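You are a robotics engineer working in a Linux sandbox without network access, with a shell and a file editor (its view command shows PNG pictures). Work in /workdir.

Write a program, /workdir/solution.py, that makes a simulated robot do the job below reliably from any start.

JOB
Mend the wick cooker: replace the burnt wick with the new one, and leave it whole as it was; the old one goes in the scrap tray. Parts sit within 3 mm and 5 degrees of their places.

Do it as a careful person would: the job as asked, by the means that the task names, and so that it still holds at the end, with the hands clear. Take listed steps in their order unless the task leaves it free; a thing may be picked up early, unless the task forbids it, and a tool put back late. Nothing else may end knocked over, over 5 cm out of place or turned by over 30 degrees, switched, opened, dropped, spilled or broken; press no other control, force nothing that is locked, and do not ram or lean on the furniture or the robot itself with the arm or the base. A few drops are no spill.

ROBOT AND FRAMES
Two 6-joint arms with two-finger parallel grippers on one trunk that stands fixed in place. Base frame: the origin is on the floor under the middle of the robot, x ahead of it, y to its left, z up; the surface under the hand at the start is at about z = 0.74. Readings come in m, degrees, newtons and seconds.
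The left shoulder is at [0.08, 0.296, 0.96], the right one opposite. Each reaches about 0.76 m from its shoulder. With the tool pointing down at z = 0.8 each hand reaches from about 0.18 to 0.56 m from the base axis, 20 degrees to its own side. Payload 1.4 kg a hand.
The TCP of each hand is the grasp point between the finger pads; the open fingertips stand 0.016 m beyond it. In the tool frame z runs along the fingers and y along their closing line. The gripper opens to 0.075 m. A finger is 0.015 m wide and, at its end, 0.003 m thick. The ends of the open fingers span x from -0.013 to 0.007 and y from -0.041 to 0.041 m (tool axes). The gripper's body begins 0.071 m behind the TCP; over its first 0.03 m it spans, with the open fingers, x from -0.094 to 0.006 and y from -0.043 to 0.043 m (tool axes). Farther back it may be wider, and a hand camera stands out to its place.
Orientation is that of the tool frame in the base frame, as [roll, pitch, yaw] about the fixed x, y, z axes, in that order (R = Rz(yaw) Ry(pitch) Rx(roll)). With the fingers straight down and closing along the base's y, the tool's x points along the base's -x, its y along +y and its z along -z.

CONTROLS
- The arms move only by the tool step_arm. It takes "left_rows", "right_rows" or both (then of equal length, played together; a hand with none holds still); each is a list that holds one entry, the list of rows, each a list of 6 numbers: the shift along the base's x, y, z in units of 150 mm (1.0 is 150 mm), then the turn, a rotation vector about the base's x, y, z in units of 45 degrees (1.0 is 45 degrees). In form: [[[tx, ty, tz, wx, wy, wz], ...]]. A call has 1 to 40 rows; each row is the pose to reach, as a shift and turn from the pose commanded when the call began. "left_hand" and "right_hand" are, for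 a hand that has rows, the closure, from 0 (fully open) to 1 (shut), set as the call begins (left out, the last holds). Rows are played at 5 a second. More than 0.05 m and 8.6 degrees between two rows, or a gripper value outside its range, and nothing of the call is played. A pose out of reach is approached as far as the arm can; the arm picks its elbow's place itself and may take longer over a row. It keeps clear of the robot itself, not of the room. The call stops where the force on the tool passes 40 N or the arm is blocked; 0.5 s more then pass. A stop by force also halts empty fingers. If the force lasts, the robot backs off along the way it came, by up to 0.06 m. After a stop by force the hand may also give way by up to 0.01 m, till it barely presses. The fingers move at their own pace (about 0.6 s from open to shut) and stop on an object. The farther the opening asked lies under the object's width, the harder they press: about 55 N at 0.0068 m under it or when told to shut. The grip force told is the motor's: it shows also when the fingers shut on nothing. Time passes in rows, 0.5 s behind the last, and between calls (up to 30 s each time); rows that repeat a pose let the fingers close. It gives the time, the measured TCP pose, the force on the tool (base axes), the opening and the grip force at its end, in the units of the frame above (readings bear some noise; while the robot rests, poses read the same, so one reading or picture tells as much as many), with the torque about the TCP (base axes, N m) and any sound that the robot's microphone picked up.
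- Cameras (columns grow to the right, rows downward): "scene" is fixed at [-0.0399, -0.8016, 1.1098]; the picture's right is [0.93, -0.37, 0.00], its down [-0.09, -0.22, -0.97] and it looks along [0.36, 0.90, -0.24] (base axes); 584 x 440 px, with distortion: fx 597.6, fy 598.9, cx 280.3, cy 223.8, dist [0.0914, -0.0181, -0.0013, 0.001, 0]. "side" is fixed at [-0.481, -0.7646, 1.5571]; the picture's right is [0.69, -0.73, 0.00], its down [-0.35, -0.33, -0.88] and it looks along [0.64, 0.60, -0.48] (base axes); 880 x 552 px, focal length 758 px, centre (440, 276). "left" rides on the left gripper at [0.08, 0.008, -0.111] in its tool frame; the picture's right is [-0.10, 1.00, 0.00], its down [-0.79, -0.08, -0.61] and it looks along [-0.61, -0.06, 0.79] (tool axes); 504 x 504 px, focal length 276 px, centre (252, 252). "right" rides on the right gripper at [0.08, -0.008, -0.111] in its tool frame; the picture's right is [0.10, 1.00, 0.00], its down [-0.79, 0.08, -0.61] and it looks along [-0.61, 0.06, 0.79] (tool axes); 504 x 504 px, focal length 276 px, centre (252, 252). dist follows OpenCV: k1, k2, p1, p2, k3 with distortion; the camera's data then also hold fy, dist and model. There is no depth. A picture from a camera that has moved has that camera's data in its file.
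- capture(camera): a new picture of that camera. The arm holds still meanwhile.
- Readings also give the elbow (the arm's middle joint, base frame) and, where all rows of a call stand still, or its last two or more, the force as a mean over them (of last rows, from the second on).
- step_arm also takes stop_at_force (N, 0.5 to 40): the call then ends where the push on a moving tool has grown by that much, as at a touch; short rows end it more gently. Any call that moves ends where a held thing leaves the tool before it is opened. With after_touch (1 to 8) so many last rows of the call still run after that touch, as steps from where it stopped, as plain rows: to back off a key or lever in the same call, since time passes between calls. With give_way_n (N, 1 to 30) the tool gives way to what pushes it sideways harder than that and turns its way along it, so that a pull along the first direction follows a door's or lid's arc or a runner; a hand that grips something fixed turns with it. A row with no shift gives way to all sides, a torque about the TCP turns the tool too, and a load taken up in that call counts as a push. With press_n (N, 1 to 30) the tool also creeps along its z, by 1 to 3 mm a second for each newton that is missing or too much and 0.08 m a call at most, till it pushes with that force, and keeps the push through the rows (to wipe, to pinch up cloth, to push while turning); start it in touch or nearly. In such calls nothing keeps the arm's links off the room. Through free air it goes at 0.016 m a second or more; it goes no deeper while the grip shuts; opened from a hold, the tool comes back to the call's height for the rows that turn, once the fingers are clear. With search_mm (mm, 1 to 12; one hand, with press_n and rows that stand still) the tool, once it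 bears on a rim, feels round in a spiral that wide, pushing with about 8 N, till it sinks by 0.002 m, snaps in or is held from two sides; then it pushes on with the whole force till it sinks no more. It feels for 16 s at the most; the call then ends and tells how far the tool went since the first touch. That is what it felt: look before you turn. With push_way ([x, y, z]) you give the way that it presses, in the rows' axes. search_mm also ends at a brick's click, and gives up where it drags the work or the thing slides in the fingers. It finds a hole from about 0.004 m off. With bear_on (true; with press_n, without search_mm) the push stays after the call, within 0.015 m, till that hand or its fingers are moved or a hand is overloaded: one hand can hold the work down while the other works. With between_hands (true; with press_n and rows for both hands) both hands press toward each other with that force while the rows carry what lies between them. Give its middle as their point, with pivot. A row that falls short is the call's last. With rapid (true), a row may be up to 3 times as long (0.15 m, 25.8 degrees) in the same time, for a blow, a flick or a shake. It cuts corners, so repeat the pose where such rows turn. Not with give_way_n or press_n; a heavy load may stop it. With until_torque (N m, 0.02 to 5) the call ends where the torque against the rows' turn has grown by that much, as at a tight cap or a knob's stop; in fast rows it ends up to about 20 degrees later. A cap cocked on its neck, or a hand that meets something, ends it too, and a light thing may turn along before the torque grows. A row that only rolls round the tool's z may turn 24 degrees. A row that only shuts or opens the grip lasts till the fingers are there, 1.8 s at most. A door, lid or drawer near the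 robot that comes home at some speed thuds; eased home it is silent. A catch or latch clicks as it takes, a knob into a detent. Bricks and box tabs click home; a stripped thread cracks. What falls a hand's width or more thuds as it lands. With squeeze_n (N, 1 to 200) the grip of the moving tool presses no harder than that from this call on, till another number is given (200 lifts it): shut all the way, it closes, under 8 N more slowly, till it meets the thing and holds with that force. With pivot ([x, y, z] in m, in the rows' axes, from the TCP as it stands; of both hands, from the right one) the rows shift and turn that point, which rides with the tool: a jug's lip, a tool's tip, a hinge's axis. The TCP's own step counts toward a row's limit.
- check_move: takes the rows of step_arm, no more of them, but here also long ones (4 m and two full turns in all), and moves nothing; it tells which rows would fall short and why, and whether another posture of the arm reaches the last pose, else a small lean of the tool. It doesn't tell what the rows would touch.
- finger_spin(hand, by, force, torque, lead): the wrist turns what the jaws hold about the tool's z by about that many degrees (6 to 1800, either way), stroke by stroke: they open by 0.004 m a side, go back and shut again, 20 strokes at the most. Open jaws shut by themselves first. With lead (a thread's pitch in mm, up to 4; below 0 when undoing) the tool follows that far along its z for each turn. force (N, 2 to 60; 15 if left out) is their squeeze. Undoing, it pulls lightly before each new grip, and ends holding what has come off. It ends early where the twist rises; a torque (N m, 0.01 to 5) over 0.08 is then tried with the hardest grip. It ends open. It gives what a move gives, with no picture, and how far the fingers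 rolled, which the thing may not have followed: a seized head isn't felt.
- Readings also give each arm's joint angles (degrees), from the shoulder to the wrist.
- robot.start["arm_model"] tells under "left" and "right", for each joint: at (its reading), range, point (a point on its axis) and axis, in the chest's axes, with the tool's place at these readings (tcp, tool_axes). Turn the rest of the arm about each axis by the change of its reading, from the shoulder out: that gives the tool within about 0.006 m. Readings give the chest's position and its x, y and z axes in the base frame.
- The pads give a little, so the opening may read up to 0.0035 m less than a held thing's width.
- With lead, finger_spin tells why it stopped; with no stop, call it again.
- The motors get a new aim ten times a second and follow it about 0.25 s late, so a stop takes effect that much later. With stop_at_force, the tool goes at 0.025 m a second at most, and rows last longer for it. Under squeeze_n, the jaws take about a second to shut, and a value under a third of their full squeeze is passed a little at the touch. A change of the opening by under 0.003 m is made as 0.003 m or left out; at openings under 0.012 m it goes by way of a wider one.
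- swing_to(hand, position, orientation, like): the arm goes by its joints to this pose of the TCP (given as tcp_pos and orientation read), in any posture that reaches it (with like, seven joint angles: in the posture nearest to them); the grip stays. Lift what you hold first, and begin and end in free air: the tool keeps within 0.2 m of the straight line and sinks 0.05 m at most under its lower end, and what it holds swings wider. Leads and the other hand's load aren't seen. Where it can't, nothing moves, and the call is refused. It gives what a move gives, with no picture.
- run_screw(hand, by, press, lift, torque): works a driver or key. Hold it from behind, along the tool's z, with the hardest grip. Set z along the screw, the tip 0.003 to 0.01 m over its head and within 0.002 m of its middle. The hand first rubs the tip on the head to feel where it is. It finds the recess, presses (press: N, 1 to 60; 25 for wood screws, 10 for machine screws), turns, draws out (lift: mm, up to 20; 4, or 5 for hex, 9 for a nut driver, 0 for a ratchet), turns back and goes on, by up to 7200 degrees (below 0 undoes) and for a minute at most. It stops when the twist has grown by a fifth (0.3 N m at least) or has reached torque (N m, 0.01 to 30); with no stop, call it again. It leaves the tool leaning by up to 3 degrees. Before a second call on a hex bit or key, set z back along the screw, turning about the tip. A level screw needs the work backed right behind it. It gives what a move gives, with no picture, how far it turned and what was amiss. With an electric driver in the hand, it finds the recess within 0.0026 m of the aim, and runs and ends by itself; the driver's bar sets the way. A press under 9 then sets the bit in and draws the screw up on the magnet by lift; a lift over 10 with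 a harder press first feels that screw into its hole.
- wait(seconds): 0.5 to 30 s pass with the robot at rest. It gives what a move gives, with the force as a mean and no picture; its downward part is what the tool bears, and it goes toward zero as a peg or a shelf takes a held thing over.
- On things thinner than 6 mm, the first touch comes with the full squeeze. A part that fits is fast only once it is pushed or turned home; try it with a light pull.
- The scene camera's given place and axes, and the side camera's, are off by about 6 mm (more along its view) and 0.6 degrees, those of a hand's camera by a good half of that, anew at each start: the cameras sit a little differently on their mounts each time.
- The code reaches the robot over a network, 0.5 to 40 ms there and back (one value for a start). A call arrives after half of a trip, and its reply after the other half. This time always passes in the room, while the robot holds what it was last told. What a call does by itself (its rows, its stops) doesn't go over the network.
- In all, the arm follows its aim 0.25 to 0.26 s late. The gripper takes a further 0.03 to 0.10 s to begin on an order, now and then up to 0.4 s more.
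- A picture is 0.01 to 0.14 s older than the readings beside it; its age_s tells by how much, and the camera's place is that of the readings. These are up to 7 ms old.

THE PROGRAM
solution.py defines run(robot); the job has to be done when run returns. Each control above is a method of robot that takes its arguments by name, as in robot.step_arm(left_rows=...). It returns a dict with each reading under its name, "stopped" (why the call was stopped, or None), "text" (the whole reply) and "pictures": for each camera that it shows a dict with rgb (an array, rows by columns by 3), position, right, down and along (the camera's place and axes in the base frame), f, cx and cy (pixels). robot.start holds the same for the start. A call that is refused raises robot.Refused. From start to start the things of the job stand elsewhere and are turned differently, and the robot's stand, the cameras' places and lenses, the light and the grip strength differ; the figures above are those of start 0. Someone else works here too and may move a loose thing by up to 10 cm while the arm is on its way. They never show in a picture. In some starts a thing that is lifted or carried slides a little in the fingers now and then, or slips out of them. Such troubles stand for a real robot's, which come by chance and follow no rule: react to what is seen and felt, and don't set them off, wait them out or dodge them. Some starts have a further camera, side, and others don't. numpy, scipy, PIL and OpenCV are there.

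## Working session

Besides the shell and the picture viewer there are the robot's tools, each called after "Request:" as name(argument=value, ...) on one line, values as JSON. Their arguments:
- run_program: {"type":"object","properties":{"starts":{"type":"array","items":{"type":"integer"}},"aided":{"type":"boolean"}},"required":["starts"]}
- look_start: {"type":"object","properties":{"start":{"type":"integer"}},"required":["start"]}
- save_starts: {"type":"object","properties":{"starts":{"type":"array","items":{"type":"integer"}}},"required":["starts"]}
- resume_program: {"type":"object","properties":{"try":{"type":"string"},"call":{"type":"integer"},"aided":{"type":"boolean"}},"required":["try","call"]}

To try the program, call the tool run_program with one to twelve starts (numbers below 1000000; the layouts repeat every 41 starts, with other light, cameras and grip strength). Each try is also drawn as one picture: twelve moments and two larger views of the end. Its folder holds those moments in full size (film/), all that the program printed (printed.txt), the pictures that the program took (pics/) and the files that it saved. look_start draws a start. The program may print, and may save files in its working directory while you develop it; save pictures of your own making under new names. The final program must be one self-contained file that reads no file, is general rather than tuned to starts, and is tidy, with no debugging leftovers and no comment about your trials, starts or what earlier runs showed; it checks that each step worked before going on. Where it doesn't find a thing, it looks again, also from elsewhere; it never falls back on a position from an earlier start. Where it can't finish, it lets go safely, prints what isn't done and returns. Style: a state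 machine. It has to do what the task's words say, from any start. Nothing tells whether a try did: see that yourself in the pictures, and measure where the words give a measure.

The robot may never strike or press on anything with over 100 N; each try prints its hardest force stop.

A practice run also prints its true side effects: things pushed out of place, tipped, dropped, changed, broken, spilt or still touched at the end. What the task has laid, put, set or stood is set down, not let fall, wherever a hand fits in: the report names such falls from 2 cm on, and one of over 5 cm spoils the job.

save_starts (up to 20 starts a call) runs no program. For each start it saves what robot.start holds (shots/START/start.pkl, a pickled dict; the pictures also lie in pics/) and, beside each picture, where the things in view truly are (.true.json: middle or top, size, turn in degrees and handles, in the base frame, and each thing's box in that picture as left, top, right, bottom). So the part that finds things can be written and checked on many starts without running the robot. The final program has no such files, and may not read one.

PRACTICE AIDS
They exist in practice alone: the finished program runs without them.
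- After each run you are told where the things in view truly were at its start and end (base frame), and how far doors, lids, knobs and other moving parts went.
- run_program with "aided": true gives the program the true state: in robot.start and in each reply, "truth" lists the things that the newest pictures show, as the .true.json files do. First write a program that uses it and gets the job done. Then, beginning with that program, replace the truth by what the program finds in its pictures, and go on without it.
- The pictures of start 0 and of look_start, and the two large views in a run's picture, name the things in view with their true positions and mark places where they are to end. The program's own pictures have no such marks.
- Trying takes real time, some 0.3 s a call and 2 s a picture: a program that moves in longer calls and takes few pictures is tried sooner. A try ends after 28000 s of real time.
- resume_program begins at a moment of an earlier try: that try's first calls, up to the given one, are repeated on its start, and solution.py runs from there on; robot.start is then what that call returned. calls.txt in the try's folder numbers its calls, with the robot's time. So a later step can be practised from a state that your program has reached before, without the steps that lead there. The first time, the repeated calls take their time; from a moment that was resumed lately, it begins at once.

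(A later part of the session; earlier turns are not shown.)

```bash
cd /workdir && cat src/00_head.py src/10_geom.py src/20_shape.py src/25_parts.py
```

```text
import collections
import contextlib
import functools
import itertools

import cv2
import numpy as np
from scipy.linalg import block_diag
from scipy.ndimage import maximum_filter1d
from scipy.spatial import ConvexHull
from scipy.spatial.transform import Rotation

TABLE = 0.74            # height of the table top
TABLE_MIDDLE = (0.45, 0.0)
OPEN = 0.075            # widest opening of a gripper

# The cooker, measured from the middle of its foot; its control knob points along -y.
DECK = 0.055
COLLAR_TOP = 0.069
TUBE_TOP = 0.099
LEG_TOP = 0.140
PIN_TOP = 0.152
LEG_CIRCLE = 0.0791
LEG_ANGLES = (90, 210, 330)
BAR_ANGLES = (30, 150, 270)

# The round bodies of its parts: bore, radius and height.
SUPPORT_RING = (0.068, 0.090, 0.0058)
CHIMNEY_TUBE = (0.0353, 0.0391, 0.0795)
WICK_TUBE = (0.0231, 0.028, 0.050)

TRAY_SIZE = np.array([0.148, 0.118, 0.029])
TRAY_FLOOR = 0.004

# ---------------------------------------------------------------- geometry

UP = np.array([0.0, 0.0, 1.0])


def rot(vector):
    return cv2.Rodrigues(np.asarray(vector, float))[0]


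def rotvec(matrix):
    return Rotation.from_matrix(matrix[:3, :3]).as_rotvec()


def rot_z(degrees):
    return rot(UP * np.radians(degrees))


def unit(v):
    return v / np.maximum(np.linalg.norm(v, axis=-1, keepdims=True), 1e-12)


def squared(matrix):
    """The rotation nearest to the matrix."""
    u, _, vt = np.linalg.svd(np.asarray(matrix, float))
    return u @ vt


def pose(position=(0, 0, 0), rotation=None):
    T = np.eye(4)
    T[:3, 3] = position
    if rotation is not None:
        T[:3, :3] = rotation
    return T


def inverse(T):
    return pose(-T[:3, :3].T @ T[:3, 3], T[:3, :3].T)


def apply(T, points):
    return np.asarray(points, float) @ T[:3, :3].T + T[:3, 3]


def shifted(T, shift):
    return pose(T[:3, 3] + shift, T[:3, :3])


def nudged(T, step):
    """T shifted by step[:3] and turned about its own origin by step[3:], in the outer axes."""
    return pose(T[:3, 3] + step[:3], rot(step[3:]) @ T[:3, :3])


def difference(A, B):
    """The step that nudges B onto A."""
    return np.r_[A[:3, 3] - B[:3, 3], rotvec(A[:3, :3] @ B[:3, :3].T)]


def wrap(angle, period=360.0):
    return (angle + period / 2) % period - period / 2


def bearing(v):
    return float(np.degrees(np.arctan2(v[1], v[0])))


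def angle_between(a, b):
    return float(np.degrees(np.arctan2(np.linalg.norm(np.cross(a, b)), a @ b)))


def swing(a, b):
    """The shortest rotation that takes direction a to direction b."""
    return rot(unit(np.cross(a, b)) * np.radians(angle_between(a, b)))


def polar(radius, degrees, z=0.0):
    a = np.radians(degrees)
    return np.array([radius * np.cos(a), radius * np.sin(a), z])


def ring_points(radius, z, count=24):
    return np.array([polar(radius, 360 * k / count, z) for k in range(count)])


def box_corners(low, high):
    return np.array(list(itertools.product(*zip(low, high))), float)


def tool_rotation(heading, lean):
    """Fingers closing level, pointing down but leant forward by lean degrees toward the heading."""
    return rot_z(heading) @ rot([0, -np.radians(lean), 0]) @ np.diag([-1.0, 1.0, -1.0])


def heading_of(tool):
    return bearing(tool[:3, 1]) - 90


def lean_of(tool):
    return bearing(np.roll(rot_z(-heading_of(tool)) @ tool[:3, 2], 1) * [-1, 1, 1])


def righting(tool):
    """The turn that brings a hand which is rolled, or leans back or far forward, to an easy attitude."""
    return rotvec(tool_rotation(heading_of(tool), np.clip(lean_of(tool), 10, 50)) @ tool[:3, :3].T)


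def tilt_of(T):
    return angle_between(T[:3, 2], UP)


def turn_of(T):
    """How far a pose that is about upright is turned about the vertical."""
    return bearing([T[0, 0] + T[1, 1], T[1, 0] - T[0, 1]])


# ---------------------------------------------------------------- shapes

class Shape:
    """A rigid thing as its creases, its round walls (for outlines) and the solids that hide things."""

    SPACING = 0.003
    COARSE = 0.015
    SKIN = 0.0003

    def __init__(self):
        self.points, self.tangents = np.zeros((0, 3)), np.zeros((0, 3))
        self.walls, self.tubes, self.hulls = [], [], []
        self.cloud = np.zeros((0, 3))

    @property
    def middle(self):
        return self.cloud.mean(axis=0)

    def crease(self, points, tangents):
        self.points = np.vstack([self.points, points])
        self.tangents = np.vstack([self.tangents, np.broadcast_to(tangents, points.shape)])

    def line(self, a, b):
        a, b = np.asarray(a, float), np.asarray(b, float)
        n = max(1, round(np.linalg.norm(b - a) / self.SPACING))
        self.crease(a + np.outer((np.arange(n) + 0.5) / n, b - a), unit(b - a))

    def circle(self, radius, z, frame=np.eye(4), sweep=2 * np.pi):
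        n = max(8, round(sweep * radius / self.SPACING))
        a = sweep * (np.arange(n) + 0.5) / n
        self.crease(apply(frame, np.c_[radius * np.cos(a), radius * np.sin(a), np.full(n, z)]),
                    np.c_[-np.sin(a), np.cos(a), np.zeros(n)] @ frame[:3, :3].T)

    def wall(self, r0, z0, r1, z1, frame=np.eye(4), bore=0.0):
        """A cylinder or cone about the frame's z, solid down to the bore."""
        self.walls.append((frame, r0, z0, r1, z1, max(1, round((z1 - z0) / self.SPACING * 1.5))))
        self.tubes.append((inverse(frame), bore, min(r0, r1), z0, z1))
        for share in np.linspace(0, 1, 2 + int((z1 - z0) / self.COARSE)):
            radius = r0 + share * (r1 - r0)
            ring = ring_points(radius, z0 + share * (z1 - z0), 4 + int(6 * radius / self.COARSE))
            self.cloud = np.vstack([self.cloud, apply(frame, ring)])

    def tube(self, bore, radius, z0, z1, frame=np.eye(4)):
        self.wall(radius, z0, radius, z1, frame, bore)
        for r in (bore, radius):
            if r > 0:
                self.circle(r, z0, frame)
                self.circle(r, z1, frame)

    def hull(self, corners):
        solid = ConvexHull(corners)
        self.hulls.append(np.unique(solid.equations.round(7), axis=0))
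        for i, j in {pair for face in solid.simplices for pair in itertools.combinations(sorted(face), 2)}:
            a, b = solid.points[[i, j]]
            self.cloud = np.vstack([self.cloud, np.linspace(a, b, 2 + int(np.linalg.norm(b - a) / self.COARSE))])

    def box(self, low, high, frame=np.eye(4)):
        corners = apply(frame, box_corners(low, high))
        for i, j in itertools.combinations(range(8), 2):
            if i ^ j in (1, 2, 4):
                self.line(corners[i], corners[j])
        self.hull(corners)

    def edges(self, eye):
        """Points and tangents of all creases and of the outlines seen from the eye (own frame)."""
        points, tangents = [self.points], [self.tangents]
        for frame, r0, z0, r1, z1, n in self.walls:
            e = apply(inverse(frame), eye)
            cosine = (r0 + (e[2] - z0) * (r1 - r0) / (z1 - z0)) / max(np.hypot(e[0], e[1]), 1e-6)
            if abs(cosine) >= 1:
                continue
            along = (np.arange(n) + 0.5) / n
            for side in (-1, 1):
                angle = bearing(e) + side * np.degrees(np.arccos(cosine))
                a, b = apply(frame, [polar(r0, angle, z0), polar(r1, angle, z1)])
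                points.append(a + np.outer(along, b - a))
                tangents.append(np.tile(unit(b - a), (n, 1)))
        return np.vstack(points), np.vstack(tangents)

    def hides(self, eye, points):
        """Which of the points this shape hides from the eye (all in its own frame)."""
        hidden = np.zeros(len(points), bool)
        skin = self.SKIN
        with np.errstate(divide="ignore", invalid="ignore"):
            for frame, bore, radius, z0, z1 in self.tubes:
                e = apply(frame, eye)
                d = apply(frame, points) - e
                ta, tb = (z0 + skin - e[2]) / d[:, 2], (z1 - skin - e[2]) / d[:, 2]
                enter, leave = np.maximum(np.minimum(ta, tb), 0), np.minimum(np.maximum(ta, tb), 1)
                a = d[:, 0] ** 2 + d[:, 1] ** 2
                middle = -(d[:, :2] @ e[:2]) / a
                miss = e[:2] @ e[:2] - middle ** 2 * a
                half = np.sqrt(((radius - skin) ** 2 - miss) / a)
                enter, leave = np.maximum(enter, middle - half), np.minimum(leave, middle + half)
                hit = enter < leave
                if bore > 0:
                    half = np.sqrt(((bore + skin) ** 2 - miss) / a)
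                    hit &= ~((enter > middle - half) & (leave < middle + half))
                hidden |= hit
            for planes in self.hulls:
                outside = planes[:, :3] @ eye + planes[:, 3] + skin
                rate = (points - eye) @ planes[:, :3].T
                t = -outside / rate
                enter = np.where(rate < 0, t, 0).max(axis=1, initial=0)
                leave = np.where(rate >= 0, t, 1).min(axis=1, initial=1)
                hidden |= enter < leave
        return hidden

    def distance(self, points):
        """A lower bound of how far the nearest of the points (own frame) is from the solids."""
        nearest = np.inf
        for frame, bore, radius, z0, z1 in self.tubes:
            p = apply(frame, points)
            r = np.hypot(p[:, 0], p[:, 1])
            radial = np.maximum(r - radius, bore - r if bore > 0 else -1.0)
            axial = np.maximum(z0 - p[:, 2], p[:, 2] - z1)
            outside = np.hypot(np.maximum(radial, 0), np.maximum(axial, 0))
            nearest = min(nearest, (outside + np.minimum(np.maximum(radial, axial), 0)).min())
        for planes in self.hulls:
            nearest = min(nearest, (points @ planes[:, :3].T + planes[:, 3]).max(axis=1).min())
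        return nearest


def gap(shape, place, other, other_place, enough=0.04):
    """The room between two placed shapes, measured up to enough."""
    room = enough
    between = inverse(other_place) @ place
    for points, solid in ((apply(between, shape.cloud), other), (apply(inverse(between), other.cloud), shape)):
        near = ((points > solid.cloud.min(axis=0) - enough) & (points < solid.cloud.max(axis=0) + enough)).all(axis=1)
        if near.any():
            room = min(room, solid.distance(points[near]))
    return room
# ---------------------------------------------------------------- the things of the job

def cooker_shape():
    shape = Shape()
    shape.wall(0.095, 0.0044, 0.095, 0.0482)
    shape.wall(0.095, 0.0482, 0.089, DECK)
    shape.wall(0.0225, DECK, 0.0225, 0.0958)
    shape.wall(0.0225, 0.0958, 0.0185, TUBE_TOP)
    for radius, z in ((0.095, 0.0044), (0.095, 0.026), (0.095, 0.0482), (0.089, DECK),
                      (0.0225, DECK), (0.0225, 0.0958), (0.0185, TUBE_TOP)):
        shape.circle(radius, z)
    shape.tube(0.0416, 0.046, DECK, COLLAR_TOP)
    for angle in LEG_ANGLES:
        leg = pose(polar(LEG_CIRCLE, angle))
        shape.tube(0, 0.0063, DECK, LEG_TOP, leg)
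        shape.wall(0.0038, LEG_TOP, 0.0038, 0.1497, leg)
        shape.wall(0.0038, 0.1497, 0.0019, PIN_TOP, leg)
        shape.circle(0.0019, PIN_TOP, leg)
    shape.tube(0, 0.0119, DECK, 0.064, pose(polar(0.0682, 31)))
    spindle = pose([0, 0, 0.0623], rot([np.pi / 2, 0, 0]))
    shape.wall(0.0012, 0.046, 0.0012, 0.104, spindle)
    shape.tube(0, 0.0128, 0.104, 0.110, spindle)
    return shape


def tube_shape(bore, radius, height):
    shape = Shape()
    shape.tube(bore, radius, 0, height)
    return shape


def support_shape():
    shape = tube_shape(*SUPPORT_RING)
    for angle in BAR_ANGLES:
        bar = pose(rotation=rot_z(angle))
        shape.box([0, -0.0032, 0.0183], [0.0889, 0.0032, 0.0333], bar)
        shape.box([0.0681, -0.0032, 0.0058], [0.0889, 0.0032, 0.0193], bar)
    for angle in LEG_ANGLES:
        shape.circle(0.0043, 0.0063, pose(polar(LEG_CIRCLE, angle)))
    return shape


def chimney_shape():
    shape = tube_shape(*CHIMNEY_TUBE)
    shape.tube(0, 0.0181, 0.079, 0.0795)
    shape.tube(0, 0.0076, 0.0795, 0.099)
    for angle in (0, 120, 240):
        shape.box([0.0171, -0.003, 0.079], [0.0363, 0.003, 0.0795], pose(rotation=rot_z(angle)))
    return shape


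def wick_shape():
    shape = tube_shape(*WICK_TUBE)
    for z in (0.0281, 0.0333, 0.0347):
        shape.circle(0.028, z)
    return shape


def tray_shape():
    shape = Shape()
    corner, wall, height = 0.015, 0.002, TRAY_SIZE[2]
    for quarter in range(4):
        side = pose(rotation=rot_z(90 * quarter))
        x, y = np.roll(TRAY_SIZE[:2], quarter) / 2
        for inset, z in ((0, 0.006), (wall, height)):
            shape.line(*apply(side, [[x - inset, corner - y, z], [x - inset, y - corner, z]]))
            shape.circle(corner - inset, z, side @ pose([x - corner, y - corner, 0]), np.pi / 2)
        shape.hull(apply(side, box_corners([x - wall, corner / 2 - y, 0], [x, y - corner / 2, height])))
    shape.hull(box_corners([*(wall - TRAY_SIZE[:2] / 2), 0], [*(TRAY_SIZE[:2] / 2 - wall), TRAY_FLOOR]))
    return shape


def finger_edges(opening, side, frame):
    """The finger edges that a hand's own camera sees, put into the given frame."""
    corners = 0.001 * np.array([
        [6.52, 2.08, 15.94], [6.37, 7.21, -11.63], [6.62, 22.1, -47.73], [5.56, -0.54, 14.48], [-5.39, 0.07, 15.96],
        [-17.28, 0.03, 2.25], [-56.04, 2.37, -42.27], [9.4, 2.71, -62.97], [7.17, 22.44, -61.43]])
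    shape = Shape()
    shape.SPACING = 0.0015
    for sign in (-1, 1):
        finger = apply(frame, (corners + [0, opening / 2, 0]) * [1, sign, 1])
        heel = [(7, 8)] if (sign < 0) == (side == "left") else []
        for i, j in [(0, 1), (1, 2), (3, 4), (4, 5), (5, 6), (3, 7), (0, 3)] + heel:
            shape.line(finger[i], finger[j])
    return shape


@functools.lru_cache(None)
def hand_shape(opening, margin=0.0):
    """The fingers and the gripper's body, in the tool frame."""
    shape = Shape()
    outline = [(6.5, 16, 2.5), (-5.5, 16, 2.5), (7, -48, 22.5), (9, -63, 23), (-56, -42, 12), (-76, -63, 23)]
    finger = 0.001 * np.array([[x, y, z] for x, z, thickness in outline for y in (0, thickness)])
    finger += margin * np.sign(finger - [0, 0.001, 0])
    for sign in (-1, 1):
        shape.hull((finger + [0, opening / 2, 0]) * [1, sign, 1])
    half = max(0.048, opening / 2 + 0.024) + margin
    shape.hull(box_corners([-0.094, -half, -0.105], [0.010, half, -0.062 + margin]))
    shape.wall(0.042, -0.23, 0.042, -0.105, pose([-0.042, 0, 0]))
    return shape


def camera_shape():
    """The hand camera and its stalk, in the tool frame."""
    shape = Shape()
    shape.hull(np.vstack([box_corners([0.068, -0.026, -0.135], [0.103, 0.026, -0.098]),
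                          box_corners([-0.01, -0.01, -0.18], [0, 0.01, -0.15])]))
    return shape


def trunk_shape():
    """The shelf on which the arms stand."""
    shape = Shape()
    shape.hull(box_corners([-0.05, -0.42, 0.84], [0.15, 0.42, 0.895]))
    return shape


def is_green(rgb, _):
    return (rgb[..., 1] > 1.25 * rgb[..., 0] + 4) & (rgb[..., 1] > rgb[..., 2])


def is_red(rgb, _):
    return rgb[..., 0] > 1.5 * np.maximum(rgb[..., 1], rgb[..., 2]) + 10


def is_pale(rgb, white):
    return rgb.min(axis=-1) > 0.45 * white


def is_dark(rgb, white):
    return rgb.mean(axis=-1) < 0.55 * white


def is_brass(rgb, _):
    return rgb[..., 0] > 1.45 * rgb[..., 2] + 4


class Thing:
    """A thing and where it is believed to be: on the table, on another thing or in a hand.

    marks: points of it that have the given colour; period: the turn after which it looks the same, 0 if it is round."""

    def __init__(self, name, shape, colour=None, marks=None, period=360):
        self.name, self.shape = name, shape
        self.colour, self.marks, self.period = colour, marks, period
        self.parent, self.local = None, None
        self.last_seen, self.fallen, self.slack = None, False, 0.0

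    @property
    def radius(self):
        return np.linalg.norm(self.shape.points[:, :2], axis=1).max()

    @property
    def known(self):
        return self.local is not None and (not isinstance(self.parent, Thing) or self.parent.known)

    @property
    def place(self):
        return self.local if self.parent is None else self.parent.place @ self.local

    def relative(self, place):
        local = place if self.parent is None else inverse(self.parent.place) @ place
        return pose(local[:3, 3], squared(local[:3, :3]))

    def put(self, place, parent=None):
        self.parent = parent
        self.local = self.relative(place)

    def lose(self):
        self.last_seen = self.place
        self.parent, self.local = None, None

    def lineage(self):
        """The thing itself and all that carries it."""
        if isinstance(self.parent, Thing):
            return [self, *self.parent.lineage()]
        return [self] if self.parent is None else [self, self.parent]


class Part(Thing):
    """A part of the cooker that comes off.

    pad: the height at which it is pinched; width: what it measures there; opening and force: of the fingers.
    seat, entry, clear: the height of its foot over the cooker's when it sits, first engages and is drawn free."""

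    def __init__(self, *looks, body, weight, pad, width, opening, force, seat, entry, clear):
        super().__init__(*looks)
        self.body, self.end_for_end = tube_shape(*body), pose(body[2] * UP, rot([np.pi, 0, 0]))
        self.weight, self.pad, self.width, self.opening, self.force = weight, pad, width, opening, force
        self.seat, self.entry, self.clear = seat, entry, clear
        self.top = self.shape.points[:, 2].max()
        self.failed_grasps, self.failed_spots = [], []

    @property
    def tipped(self):
        return tilt_of(self.place) > 25

    def rests(self, tilts, lifts=(0.0,)):
        """Poses of the body over a spot of the table: tilted in every direction, with its lowest point so high."""
        step, rests = 0.8 / np.hypot(self.radius, self.top / 2), []
        for tilt, lift in itertools.product(tilts, lifts):
            count = max(1, round(360 * np.sin(np.radians(tilt)) / min(step, 15)))
            for k in range(count):
                turn = rot(polar(np.radians(tilt), 360 * k / count))
                cloud = self.body.cloud @ turn.T
                if lift + np.ptp(cloud[:, 2]) / 2 < PIN_TOP + 0.02:
                    rests.append(pose([*-cloud.mean(axis=0)[:2], lift - cloud[:, 2].min()], turn))
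        return rests

    def grasp(self, heading, lean, along=0.0):
        """The tool's pose in the part's frame."""
        return pose(polar(along, heading, self.pad), tool_rotation(heading, lean)) @ pose([0, 0, -0.009])

    def fills(self, opening):
        """Whether fingers shut to this opening have the part between them."""
        return max(self.width / 2, self.width - 0.012) < opening < self.width + 0.006
```

```bash
cd /workdir && cat src/30_view.py
```

```text
# ---------------------------------------------------------------- pictures and fitting

class View:
    """A picture from a hand's camera, which follows the arm's calibration."""

    def __init__(self, picture, arm, things):
        self.arm, self.things = arm, things
        self.rgb = np.ascontiguousarray(picture["rgb"][:, :, :3], np.float32)
        self.height, self.width = self.rgb.shape[:2]
        self.focal = float(picture["f"])
        self.centre = np.array([picture["cx"], picture["cy"]], float) - 0.5
        self.smooth = cv2.GaussianBlur(self.rgb, (0, 0), 0.6)
        self.white = float(np.percentile(self.rgb[:self.height // 2].mean(axis=-1), 85))
        self.hand = hand_shape(round(arm.opening, 3), 0.0015)
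        self.update()

    def update(self):
        self.camera = self.arm.place @ self.arm.mount
        self.eye = self.camera[:3, 3]

    def project(self, points):
        c = (points - self.eye) @ self.camera[:3, :3]
        return c[..., :2] / np.maximum(c[..., 2:], 1e-3) * self.focal + self.centre

    def gradient(self, points, normals):
        """How fast each point's pixel moves along its normal as the point moves."""
        c = (points - self.eye) @ self.camera[:3, :3]
        depth = np.maximum(c[:, 2:], 1e-3)
        return np.c_[normals, -(normals * c[:, :2] / depth).sum(axis=1)] @ self.camera[:3, :3].T * self.focal / depth

    def inside(self, pixels, margin=2):
        return ((pixels >= margin) & (pixels <= np.array([self.width, self.height]) - 1 - margin)).all(axis=-1)

    def sees(self, points, ignore=()):
        """Which points lie in the picture with neither the hand nor a known thing before them."""
        seen = self.inside(self.project(points)) & ((points - self.eye) @ self.camera[:3, 2] > 0.02)
        solids = [(thing.shape, thing.place) for thing in self.things if thing.known and thing not in ignore]
        for shape, place in solids + ([(self.hand, self.arm.place)] if self.hand else []):
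            back = inverse(place)
            seen[seen] = ~shape.hides(apply(back, self.eye), apply(back, points[seen]))
        return seen

    def sample(self, pixels, image=None):
        pixels = np.asarray(pixels, np.float32)
        grid = pixels.reshape(len(pixels), -1, 2)
        values = cv2.remap(self.smooth if image is None else image, grid[..., 0], grid[..., 1], cv2.INTER_LINEAR)
        return values.reshape(pixels.shape[:-1] + values.shape[2:])

    def outline(self, thing):
        """The thing's visible edge points (own frame), their pixels and pixel normals."""
        place = thing.place
        points, tangents = thing.shape.edges(apply(inverse(place), self.eye))
        keep = self.sees(apply(place, points))
        points, tangents = points[keep], tangents[keep]
        pixels = self.project(apply(place, points))
        along = self.project(apply(place, points + 1e-4 * tangents)) - pixels
        return points, pixels, unit(along)[:, ::-1] * [1, -1]

    def edge_candidates(self, pixels, normals, reach, count=4):
        """Offsets along each normal at which the picture has an edge, and how clear each is (0 to 1)."""
        steps = np.arange(-reach - 1.5, reach + 1.6, 0.5)
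        line = pixels[:, None] + steps[None, :, None] * normals[:, None]
        side = (normals[:, ::-1] * [1, -1])[:, None]
        before, middle, after = (self.sample(line + k * side) for k in (-1.2, 0, 1.2))
        profile = (before + middle + after) / 3
        across = np.linalg.norm(profile[:, 2:] - profile[:, :-2], axis=-1)
        lengthwise = np.linalg.norm(after - before, axis=-1)[:, 1:-1] / 2.4
        level = profile[:, 1:-1].mean(axis=-1)
        a, b, c = across[:, :-2], across[:, 1:-1], across[:, 2:]
        strength = np.maximum(b - 1.5 * lengthwise[:, 1:-1], 0) / (3 + 0.06 * level[:, 1:-1])
        strength *= (b > a) & (b >= c) & (b > 0.4 * maximum_filter1d(across, 11, axis=1)[:, 1:-1])
        strength *= self.inside(line[:, 2:-2], 3)
        offsets = steps[2:-2] + 0.25 * (a - c) / np.minimum(a - 2 * b + c, -1e-6)
        best = np.argsort(-strength, axis=1)[:, :count]
        strength = np.take_along_axis(strength, best, 1)
        offsets = np.clip(np.take_along_axis(offsets, best, 1), -reach - 1, reach + 1)
        return offsets, strength ** 2 / (1 + strength ** 2)

    def on_edges(self, pixels, normals):
        """For each point of an outline, how clear an edge it lies on."""
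        offsets, strength = self.edge_candidates(pixels, normals, 3)
        return (strength * (np.abs(offsets) < 1.2)).max(axis=1)

    def match(self, thing):
        """The share of the thing's outline that lies on edges; nothing if too little of it shows."""
        _, pixels, normals = self.outline(thing)
        return float(self.on_edges(pixels, normals).mean()) if len(pixels) >= 25 else 0.0

    def shows_through(self, part, place):
        """How well the outlines that a lost part would hide at this place are seen all the same."""
        back, behind = inverse(place), []
        for thing in self.things:
            points, pixels, normals = self.outline(thing) if thing.known and thing is not part else ([], [], [])
            if len(points):
                hidden = part.shape.hides(apply(back, self.eye), apply(back @ thing.place, points))
                behind.extend(self.on_edges(pixels, normals)[hidden])
        return sum(behind) / (len(behind) + 10)

    def colour_vote(self, thing, place):
        """1 if the thing's colour shows where its marks would be at this place, -1 if not, 0 if they'd be hidden."""
        marks = apply(place, thing.marks[~thing.shape.hides(apply(inverse(place), self.eye), thing.marks)])
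        marks = marks[self.sees(marks, ignore=[thing])]
        if len(marks) < 4:
            return 0
        return 1 if thing.colour(self.sample(self.project(marks)), self.white).mean() >= 0.4 else -1

    def spill(self, thing):
        """The share of a band around the thing's silhouette that has the thing's colour as well."""
        corners = np.clip(self.project(apply(thing.place, thing.shape.cloud)), -2000, 2000).round().astype(np.int32)
        mask = cv2.fillConvexPoly(np.zeros(self.rgb.shape[:2], np.uint8), cv2.convexHull(corners), 1)
        band = cv2.dilate(mask, np.ones((11, 11))) > cv2.dilate(mask, np.ones((3, 3)))
        return thing.colour(self.smooth[band], self.white).sum() / max(band.sum(), 1)

    def other_aims(self):
        """Changes of the joint offsets that swing the camera all round, if its aim is still in much doubt."""
        slopes = self.camera[:3, :2].T @ self.arm.jacobian[3:]
        doubt = slopes @ self.arm.doubt @ slopes.T
        if np.degrees(np.sqrt(np.trace(doubt))) < 2:
            return []
        return [self.arm.doubt @ slopes.T @ np.linalg.solve(doubt, np.radians(polar(6, way)[:2]))
                for way in range(0, 360, 45)]

    def shown(self, thing):
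        """The share of the thing that is in the picture and behind nothing else."""
        own = [other for other in self.things if thing in other.lineage()]
        return self.sees(apply(thing.place, thing.shape.points[::4]), ignore=own).mean()

    def patches(self):
        """Labels for the smooth stretches that have the colour of the picture's bright upper half: the table."""
        log = np.log(cv2.GaussianBlur(self.rgb, (0, 0), 1.3) + 8)
        light = log.mean(axis=-1)
        tint = log - light[..., None]
        slope = np.hypot(*(np.linalg.norm(cv2.Sobel(log, cv2.CV_32F, *order, scale=1 / 8), axis=-1)
                           for order in ((1, 0), (0, 1))))
        low, high = np.percentile(light[:self.height // 2], (70, 95))
        typical = (light >= low) & (light <= high) & (np.arange(self.height) < self.height // 2)[:, None]
        alike = np.linalg.norm(tint - np.median(tint[typical], axis=0), axis=-1) < 0.1
        alike &= (light > low - 0.55) & (slope < max(0.026, 3 * np.median(slope[typical])))
        alike = cv2.morphologyEx(alike.astype(np.uint8), cv2.MORPH_OPEN, np.ones((5, 5)))
        _, labels, stats, _ = cv2.connectedComponentsWithStats(alike, connectivity=4)
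        return labels * (stats[:, cv2.CC_STAT_AREA] > 600)[labels]

    def edge_maps(self):
        """For eight directions of the normal, how clear an edge lies near each pixel, less the clutter around."""
        gx, gy = (cv2.Sobel(self.smooth, cv2.CV_32F, *order, scale=1 / 8) for order in ((1, 0), (0, 1)))
        scale = 3 + 0.06 * self.smooth.mean(axis=-1)
        maps = []
        for angle in np.arange(8) * np.pi / 8:
            c, s = float(np.cos(angle)), float(np.sin(angle))
            across, lengthwise = np.linalg.norm(gx * c + gy * s, axis=-1), np.linalg.norm(gy * c - gx * s, axis=-1)
            strength = (np.maximum(across - 1.5 * lengthwise, 0) / scale) ** 2
            near = cv2.GaussianBlur(cv2.dilate(strength / (1 + strength), np.ones((3, 3))), (0, 0), 1.0)
            maps.append(near - 0.7 * cv2.blur(near, (21, 21)))
        return np.array(maps)

    def unexplained_edges(self):
        """The edge maps without the hand and without the outlines of the things that are known."""
        grid = np.dstack(np.meshgrid(np.arange(4, self.width, 8), np.arange(4, self.height, 8)))
        rays = np.dstack([(grid - self.centre) / self.focal, np.ones(grid.shape[:2])]).reshape(-1, 3)
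        hand = self.hand.hides(self.arm.mount[:3, 3], apply(self.arm.mount, 0.25 * rays)).reshape(grid.shape[:2])
        taken = cv2.resize(hand.astype(np.uint8), (self.width, self.height), interpolation=cv2.INTER_NEAREST)
        for thing in self.things:
            for pixel in self.outline(thing)[1].round().astype(int) if thing.known else ():
                cv2.circle(taken, pixel.tolist(), 2, 1, -1)
        return self.edge_maps * (1 - taken)


WIDE = ((24, 12), (16, 8), (10, 5), (6, 3), (4, 1.5), (3, 0.8))
NARROW = WIDE[3:] + WIDE[-1:]
MIDDLING = WIDE[2:]


def spread(shift, lift, tilt, turn):
    """How far a thing may be from where it is believed: sideways, in height (m), tilted and turned (degrees)."""
    return np.r_[shift, shift, lift, np.radians([tilt, tilt, turn])]


class Fit:
    """Moves the free things, and the arm's joint offsets, till their outlines lie on the picture's edges.

    The beliefs are left as they were until the fit is accepted."""

    def __init__(self, view, free, schedule, start=None, aim=np.zeros(6)):
        self.view, self.free = view, free
        arm, before = view.arm, self.state()
        self.restore((arm.offsets + aim, [(start or {}).get(thing, thing.local) for thing in free]))
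        shown = [thing for thing in view.things if thing.known and any(t in free for t in thing.lineage())]
        prior = block_diag(np.linalg.inv(arm.doubt), *map(self.certainty, free))
        moved = np.r_[aim, np.zeros(6 * len(free))]
        for reach, blur in schedule:
            outlines = [(thing, *view.outline(thing)) for thing in shown]
            edges = [(*item, *view.edge_candidates(*item[2:], reach)) for item in outlines if len(item[1])]
            for _ in range(3):
                information, pull = prior.copy(), -prior @ moved
                for thing, points, pixels, normals, offsets, strength in edges:
                    points = apply(thing.place, points)
                    misses = offsets - ((view.project(points) - pixels) * normals).sum(axis=1, keepdims=True)
                    weights = strength * np.exp(-0.5 * (misses / blur) ** 2)
                    weights /= (weights.sum(axis=1, keepdims=True) + 0.15) * 4 * blur ** 2
                    slopes = self.slopes(thing, points, normals)
                    information += slopes.T @ (slopes * weights.sum(axis=1, keepdims=True))
                    pull += slopes.T @ (weights * misses).sum(axis=1)
                step = np.linalg.solve(information, pull)
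                moved += step
                self.advance(step)
        self.matches = {thing: view.match(thing) for thing in shown}
        self.quality = min(self.matches[thing] for thing in free)
        self.shown = min(view.shown(thing) for thing in free)
        self.votes = {thing: view.colour_vote(thing, thing.place) for thing in free if thing.colour}
        self.miscoloured = -1 in self.votes.values()
        self.spills = {thing: view.spill(thing) for thing in free if thing.colour}
        counts = [len(points) for _, points, _, _ in outlines]
        self.score = np.dot(list(self.matches.values()), counts) / max(sum(counts), 1)
        self.strain = np.abs(moved[6:] / np.concatenate(list(free.values()))).max()
        self.doubt = np.linalg.inv(information)
        self.result = self.state()
        self.places = {thing: thing.place for thing in free}
        self.locals = {thing: thing.local for thing in free}
        self.restore(before)
        surprise = [np.linalg.norm(difference(self.locals[thing], thing.local) / free[thing]) for thing in free if thing.known]
        self.merit = self.score - 0.025 * min(max(surprise, default=0), 4)

    def certainty(self, thing):
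        """How firmly the thing is held where it starts; a round one isn't let spin."""
        axis = np.r_[0, 0, 0, thing.place[:3, 2]]
        return np.diag(self.free[thing] ** -2) + np.outer(axis, axis) * 1e6 * (not thing.period)

    def polished(self):
        """The fit, carried on from its result for as long as its start holds it back."""
        fit = self
        for _ in range(3):
            if fit.strain > 1.5:
                fit = Fit(self.view, self.free, MIDDLING, fit.locals)
        return max(self, fit, key=lambda either: either.score)

    def varied(self, thing, change):
        """A further fit, begun from this one's result with the thing turned in its own frame."""
        return Fit(self.view, self.free, NARROW, {**self.locals, thing: self.locals[thing] @ change})

    def slopes(self, thing, points, normals):
        """How each edge point's pixel moves with each of the unknowns."""
        arm, lineage = self.view.arm, thing.lineage()
        gradient = self.view.gradient(points, normals)

        def about(carrier):
            if carrier not in lineage and carrier is not arm:
                return np.zeros((len(points), 6))
            return np.c_[gradient, np.cross(points - carrier.place[:3, 3], gradient)]

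        return np.hstack([-about(arm) @ arm.jacobian * (arm not in lineage), *map(about, self.free)])

    def advance(self, step):
        steps = step.reshape(-1, 6)
        places = [thing.relative(nudged(thing.place, change)) for thing, change in zip(self.free, steps[1:])]
        self.restore((self.view.arm.offsets + steps[0], places))

    def state(self):
        return self.view.arm.offsets, [thing.local for thing in self.free]

    def restore(self, state):
        self.view.arm.calibrate(state[0])
        for thing, local in zip(self.free, state[1]):
            thing.local = local
        self.view.update()

    def accept(self):
        self.restore(self.result)
        self.view.arm.doubt = self.doubt[:6, :6]
        for thing, variances in zip(self.free, self.doubt.diagonal().reshape(-1, 6)[1:]):
            thing.slack = np.sqrt(variances[:2].sum())


def table_grid(step, centre, radius):
    """Points of the table's plane within the radius, in front of the robot."""
    ticks = step * np.arange(-round(radius / step), round(radius / step) + 1)
    points = np.array([[centre[0] + x, centre[1] + y, TABLE] for x in ticks for y in ticks
                       if np.hypot(x, y) <= radius + step / 2])
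    return points[(points[:, 0] > 0.08) & (points[:, 0] < 0.85)]


def best_apart(scored, count, apart=0.02, allowed=lambda place: True):
    """The best of the (score, place) pairs, no two of them at the same spot and tilted alike."""
    chosen = []
    for _, place in sorted(scored, key=lambda pair: -pair[0]):
        if len(chosen) == count:
            break
        if all(np.linalg.norm((place - other)[:3, 2:] * [0.05, 1]) > apart for other in chosen) and allowed(place):
            chosen.append(place)
    return chosen


def colour_guesses(view, thing, radius, height):
    """Spots where a drum of this size would cover much of the thing's colour and no bare table."""
    step = 0.005
    x, y = np.meshgrid(np.arange(0.1, 0.85, step), np.arange(-0.65, 0.65, step), indexing="ij")
    ticks = np.arange(-radius, radius + step / 2, step)
    disc = np.hypot(*np.meshgrid(ticks, ticks)) <= radius
    evidence = thing.colour(view.smooth, view.white).astype(np.float32) - (view.patches > 0)
    layers = [view.sample(view.project(np.stack([x, y, np.full_like(x, TABLE + z)], axis=-1)), evidence)
              for z in (0.005, height / 2, height)]
    score = cv2.filter2D(np.mean(layers, axis=0), -1, disc / disc.sum(), borderType=cv2.BORDER_CONSTANT)
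    peaks = (score == cv2.dilate(score, np.ones((15, 15)))) & (score > 0.15)
    return best_apart([(s, pose([*spot, TABLE])) for s, *spot in zip(score[peaks], x[peaks], y[peaks])], 2, radius)


def outline_guesses(view, shape, rests, centre, radius):
    """Places near the centre for the shape, resting in the given ways, each with how well it explains the edges."""
    ticks = np.linspace(-0.048, 0.048, 25)
    shifts = np.array([[x, y, 0] for x in ticks for y in ticks])
    lens = np.array([[view.focal, 0, 0], [0, view.focal, 0], [*view.centre + 0.5, 1]])
    to_picture = (view.camera[:3, :3] @ lens).astype(np.float32)
    offsets = (shifts @ to_picture).astype(np.float32).T[:, :, None]
    edges, scored = np.pad(view.unexplained_edges(), ((0, 0), (0, 1), (0, 1))), []
    spots = table_grid(0.096, centre, radius)
    for spot, rest in itertools.product(spots[view.inside(view.project(spots), -60)], rests):
        place = shifted(rest, spot)
        eye = apply(inverse(place), view.eye)
        points, tangents = shape.edges(eye)
        facing = np.flatnonzero(~shape.hides(eye, points))
        facing = facing[::1 + len(facing) // 120]
        points, ahead = apply(place, points[facing]), apply(place, points[facing] + 1e-4 * tangents[facing])
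        along = view.project(ahead) - view.project(points)
        ways = np.round(np.arctan2(-along[:, 0], along[:, 1]) * 8 / np.pi).astype(int) % 8
        x, y, depth = offsets + ((points - view.eye).astype(np.float32) @ to_picture).T[:, None]
        columns, rows = (np.clip(value / np.maximum(depth, 1e-3), -1, size).astype(int) for value, size in ((x, view.width), (y, view.height)))
        scores = edges[ways, rows, columns].mean(axis=1)
        scored.append((scores.max(), shifted(place, shifts[scores.argmax()])))
    return scored
```

```bash
cd /workdir && cat src/40_chain.py src/45_arm.py
```

```text
# ---------------------------------------------------------------- the arms

class Trouble(Exception):
    """A step didn't work."""


class Chain:
    """One arm's six joints, from the model that the robot reports."""

    def __init__(self, start, side):
        model = start["arm_model"][side]
        self.used = [i for i, (low, high) in enumerate(model["range"]) if high > low]
        chest = pose(start["chest position"], squared(start["chest axes"]).T)
        self.home = np.radians(np.array(model["at"])[self.used])
        self.limits = np.radians(np.array(model["range"])[self.used])
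        self.points = apply(chest, np.array(model["point"])[self.used])
        self.axes = unit(np.array(model["axis"])[self.used] @ chest[:3, :3].T)
        self.tool = chest @ pose(model["tcp"], squared(model["tool_axes"]).T)

    def forward(self, q):
        """The tool's pose and the Jacobian."""
        R, t = np.eye(3), np.zeros(3)
        axes, points = np.empty((6, 3)), np.empty((6, 3))
        for i in range(6):
            axes[i], points[i] = R @ self.axes[i], R @ self.points[i] + t
            R = R @ rot(self.axes[i] * (q[i] - self.home[i]))
            t = points[i] - R @ self.points[i]
        T = pose(t, R) @ self.tool
        return T, np.vstack([np.cross(axes, T[:3, 3] - points).T, axes.T])

    def solve(self, T, q):
        """Joint angles for the pose, sought from q, and by how much they miss it."""
        scale = np.array([1, 1, 1, 0.2, 0.2, 0.2])
        for _ in range(25):
            now, jacobian = self.forward(q)
            error = difference(T, now) * scale
            if np.abs(error).max() < 1e-5:
                break
            A = jacobian * scale[:, None]
            step = np.linalg.solve(A.T @ A + 2e-5 * np.eye(6), A.T @ error)
            q = np.clip(q + step * min(1.0, 0.5 / np.abs(step).max()), *self.limits.T)
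        return q, float(np.linalg.norm(error))

    def refine(self, T, q):
        """Joint angles that agree best with both the rounded joint readings and the pose reading."""
        now, jacobian = self.forward(q)
        weight = np.array([1, 1, 1, 0.1, 0.1, 0.1])
        A = np.vstack([jacobian * weight[:, None], 0.1 * np.eye(6)])
        return q + np.linalg.lstsq(A, np.r_[difference(T, now) * weight, np.zeros(6)], rcond=None)[0]


COARSE = spread(0.004, 0.005, 2, 3)
FINE = spread(0.0014, 0.002, 1.2, 1.5)
FINEST = spread(0.0007, 0.0025, 0.8, 0.6)


class Arm:
    """One arm with its hand and camera.

    Its joints read wrong by offsets that are learnt from pictures. They also sag and stick, so each command
    leads its joint by what the load and the friction take, and the last millimetres are made by short pulses."""

    PLAY = np.radians([0.42, 0.23, 1.07, 1.3, 1.0, 0.78])           # what friction takes from a moving joint
    PLAY_PER_LEVER = np.radians([0, 3.3, 0, 0, 0, 0])
    PLAY_PER_NEWTON = np.radians([0, 0.08, 0, 0, 0, 0])
    SAG_PER_LEVER = np.radians([0, 0.55, 0.85, 0, 0, 0])
    COMPLIANCE = 1 / np.array([80, 80, 80, 14, 10, 10])             # radians per N m
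    BREAKAWAY = np.array([2.6, 1.58, 1.55, 1.2, 1.45, 1.65])        # the least pulse that moves a joint, in plays
    PULSE_GAIN = np.array([0.65, 0.8, 0.6, 0.42, 0.42, 0.5])
    PULSE_SCATTER = np.radians([0.09, 0.3, 0.24, 0.12, 0.05, 0.08])
    LONGEST_PULSE = np.radians(0.7)
    STILL = np.radians(0.12)
    LIMIT_MARGIN = np.radians([[5, 5], [5, 5], [24, 5], [5, 5], [8, 8], [5, 5]]) * [1, -1]

    def __init__(self, robot, side):
        self.robot, self.side = robot, side
        self.chain = Chain(robot.start, side)
        self.offsets = np.zeros(6)
        self.doubt = np.diag(np.radians([1.0, 1.5, 1.5, 3.0, 2.0, 2.0]) ** 2)
        self.read(robot.start)
        self.aim, self.looked_from = self.reading, self.q
        self.stuck = np.zeros(6)
        self.mount = self.load = None

    def read(self, reply):
        position, orientation, angles = self.readings = [
            list(reply[f"{self.side}_{name}"]) for name in ("tcp_pos", "orientation", "joint angles")]
        tool = pose(position, Rotation.from_euler("xyz", orientation, degrees=True).as_matrix())
        self.reading = self.chain.refine(tool, np.radians(angles)[self.chain.used])
        self.opening = reply[self.side + "_opening"]
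        self.calibrate(self.offsets)

    def anchor(self):
        """Commands the very pose that the arm reads, since rows only tell changes of the command."""
        (position, orientation, angles), here = self.readings, self.reading
        self.read(self.robot.swing_to(hand=self.side, position=position, orientation=orientation, like=angles))
        self.aim = here

    def calibrate(self, offsets):
        self.offsets, self.q = offsets, self.reading + offsets
        self.place, self.jacobian = self.chain.forward(self.q)

    def picture(self):
        picture = self.robot.capture(camera=self.side)["pictures"][self.side]
        if self.mount is None:
            axes = squared([picture[key] for key in ("right", "down", "along")]).T
            self.mount = inverse(self.chain.forward(self.reading)[0]) @ pose(picture["position"], axes)
        drift = 0.001 + 0.008 * np.linalg.norm(self.q - self.looked_from)
        self.doubt = self.doubt + np.eye(6) * drift ** 2
        self.looked_from = self.q
        return picture

    def heading_to(self, point):
        return bearing(point - self.chain.points[0])

    def distance_to(self, point):
        return float(np.linalg.norm((point - self.chain.points[0])[:2]))

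    def joints(self, target, near=None):
        """Joint angles for a pose of the tool, well within the limits, or None."""
        if near is None:
            near = np.radians([-self.heading_to(target[:3, 3]), 20, 85, 45, 90, 0])
        q, miss = self.chain.solve(target, near)
        low, high = (self.chain.limits + self.LIMIT_MARGIN).T
        free = (q >= np.minimum(low, self.q - 0.01)) & (q <= np.maximum(high, self.q + 0.01))
        return q if miss < 0.001 and free.all() else None

    def line(self, target, pace, start=None):
        """Joint angles along the straight way to the pose, or None where it can't be kept."""
        q = self.q if start is None else start
        begin = self.chain.forward(q)[0]
        step = difference(target, begin)
        n = int(max(np.linalg.norm(step[:3]), 0.25 * np.linalg.norm(step[3:])) / pace) + 1
        path = []
        for k in range(n):
            q = self.joints(nudged(begin, step * (k + 1) / n), q)
            if q is None:
                return None
            path.append(q)
        return path

    def friction(self, q):
        """The lead that holds the arm and its load at q, and the further lead that keeps each joint moving."""
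        tool, jacobian = self.chain.forward(q)
        sag, play = self.SAG_PER_LEVER * jacobian[2], self.PLAY + self.PLAY_PER_LEVER * np.abs(jacobian[2])
        if self.load:
            lift = self.load.weight * UP
            sag += self.COMPLIANCE * (np.r_[lift, np.cross(tool[:3, :3] @ self.load.local[:3, 3], lift)] @ jacobian)
            play += self.PLAY_PER_NEWTON * self.load.weight
        return sag, play

    def command(self, aims, **options):
        """Plays joint aims as rows."""
        joints, poses = [self.aim], [self.chain.forward(self.aim)[0]]
        for aim in aims:
            aim = np.clip(aim - self.offsets, *(self.chain.limits + [0.005, -0.005]).T)
            step = difference(self.chain.forward(aim)[0], poses[-1])
            n = int(max(np.linalg.norm(step[:3]) / 0.045, np.linalg.norm(step[3:]) / np.radians(7.8))) + 1
            for q in np.linspace(joints[-1], aim, n + 1)[1:]:
                joints.append(q)
                poses.append(self.chain.forward(q)[0])
        for first in range(0, len(poses) - 1, 40):
            steps = [difference(T, poses[first]) for T in poses[first + 1:first + 41]]
            rows = [(step / np.repeat([0.15, np.pi / 4], 3)).tolist() for step in steps]
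            reply = self.robot.step_arm(**{self.side + "_rows": [rows]}, **options)
            self.read(reply)
            self.aim = joints[first + len(rows)]
            if reply["stopped"] or "short" in reply["text"] or "commanded pose is now" in reply["text"]:
                self.aim = self.reading
                raise Trouble(f"the {self.side} arm {reply['stopped'] or 'fell short'}")

    def follow(self, path):
        """Runs along a list of joint angles and ends with the commands relaxed."""
        path = np.array([self.q, *path])
        ways = np.zeros_like(path)
        for joint in range(6):
            mark = 0
            for k in range(1, len(path)):
                change = path[k, joint] - path[mark, joint]
                if abs(change) > self.STILL:
                    ways[mark + 1:k + 1, joint], mark = np.sign(change), k
            ways[mark + 1:, joint] = ways[mark, joint]
        ways[0] = 0.8 * ways[1]
        sags, plays = np.array([self.friction(q) for q in path]).swapaxes(0, 1)
        aims = list(path + sags + ways * plays)
        self.command(aims + [aims[-1], aims[-1], path[-1] + sags[-1]])

    def move(self, target, pace=0.01):
        path = self.line(target, pace)
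        if path is None:
            raise Trouble(f"the {self.side} arm can't reach far enough")
        self.follow(path)

    def pulse(self, change):
        """Shifts the joints a little; where that is less than a stick-slip jump, by a brief command."""
        before, size = self.q, np.abs(change)
        sag, play = self.friction(before)
        way, brief = np.sign(change) * (size > np.radians(0.04)), size < self.LONGEST_PULSE
        lead = np.where(brief, self.BREAKAWAY * play + size / self.PULSE_GAIN, play + size) + self.stuck
        rest, push = before + sag, way * lead
        self.command([rest + push * ~brief] * (1 if brief.all() else 3) + [rest + push, rest + way * size / 2])
        idle = way * (self.q - before) < 0.3 * size
        self.stuck = np.where(way == 0, self.stuck, np.minimum(self.stuck + 0.2 * play, 0.8 * play) * idle)

    def error(self, target, point=(0, 0, 0)):
        """The shift of a point of the tool, and the turn, that are missing to the pose."""
        return np.r_[apply(target, point) - apply(self.place, point), difference(target, self.place)[3:]]

    def miss(self, target, tolerance, point=(0, 0, 0)):
        """The largest of the errors, in tolerances."""
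        return float(np.abs(self.error(target, point) / tolerance).max())

    def steer(self, target, tolerance, point=(0, 0, 0)):
        """One pulse toward the pose, by those joints that gain more than they scatter. False if none would."""
        moves, turns = self.jacobian[:3], self.jacobian[3:]
        effect = np.vstack([moves + np.cross(turns.T, self.place[:3, :3] @ point).T, turns]) / tolerance[:, None]
        error = self.error(target, point) / tolerance
        scatter = (np.linalg.norm(effect, axis=0) * self.PULSE_SCATTER) ** 2

        def option(used):
            change = np.linalg.lstsq(effect * used, error, rcond=None)[0] * used
            return np.sum((error - effect @ change) ** 2) + scatter @ used, change

        change = min(map(option, itertools.product((0, 1), repeat=6)), key=lambda pair: pair[0])[1]
        if change.any():
            self.pulse(change * min(1, 0.04 / np.abs(change).max()))
        return change.any()

    def settle(self, target, tolerance, point=(0, 0, 0)):
        """Brings the tool, and above all the given point of it, to the pose."""
        if self.miss(target, COARSE, point) > 2:
            self.move(target, 0.008)
        for _ in range(8):
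            if self.miss(target, tolerance, point) < 1 or not self.steer(target, tolerance, point):
                break

    def grip(self, opening, force=200, rows=5):
        closure = float(np.clip(1 - opening / OPEN, 0, 1))
        rest = self.q + self.friction(self.q)[0]
        self.command([rest] * rows, **{self.side + "_hand": closure}, squeeze_n=force)
```

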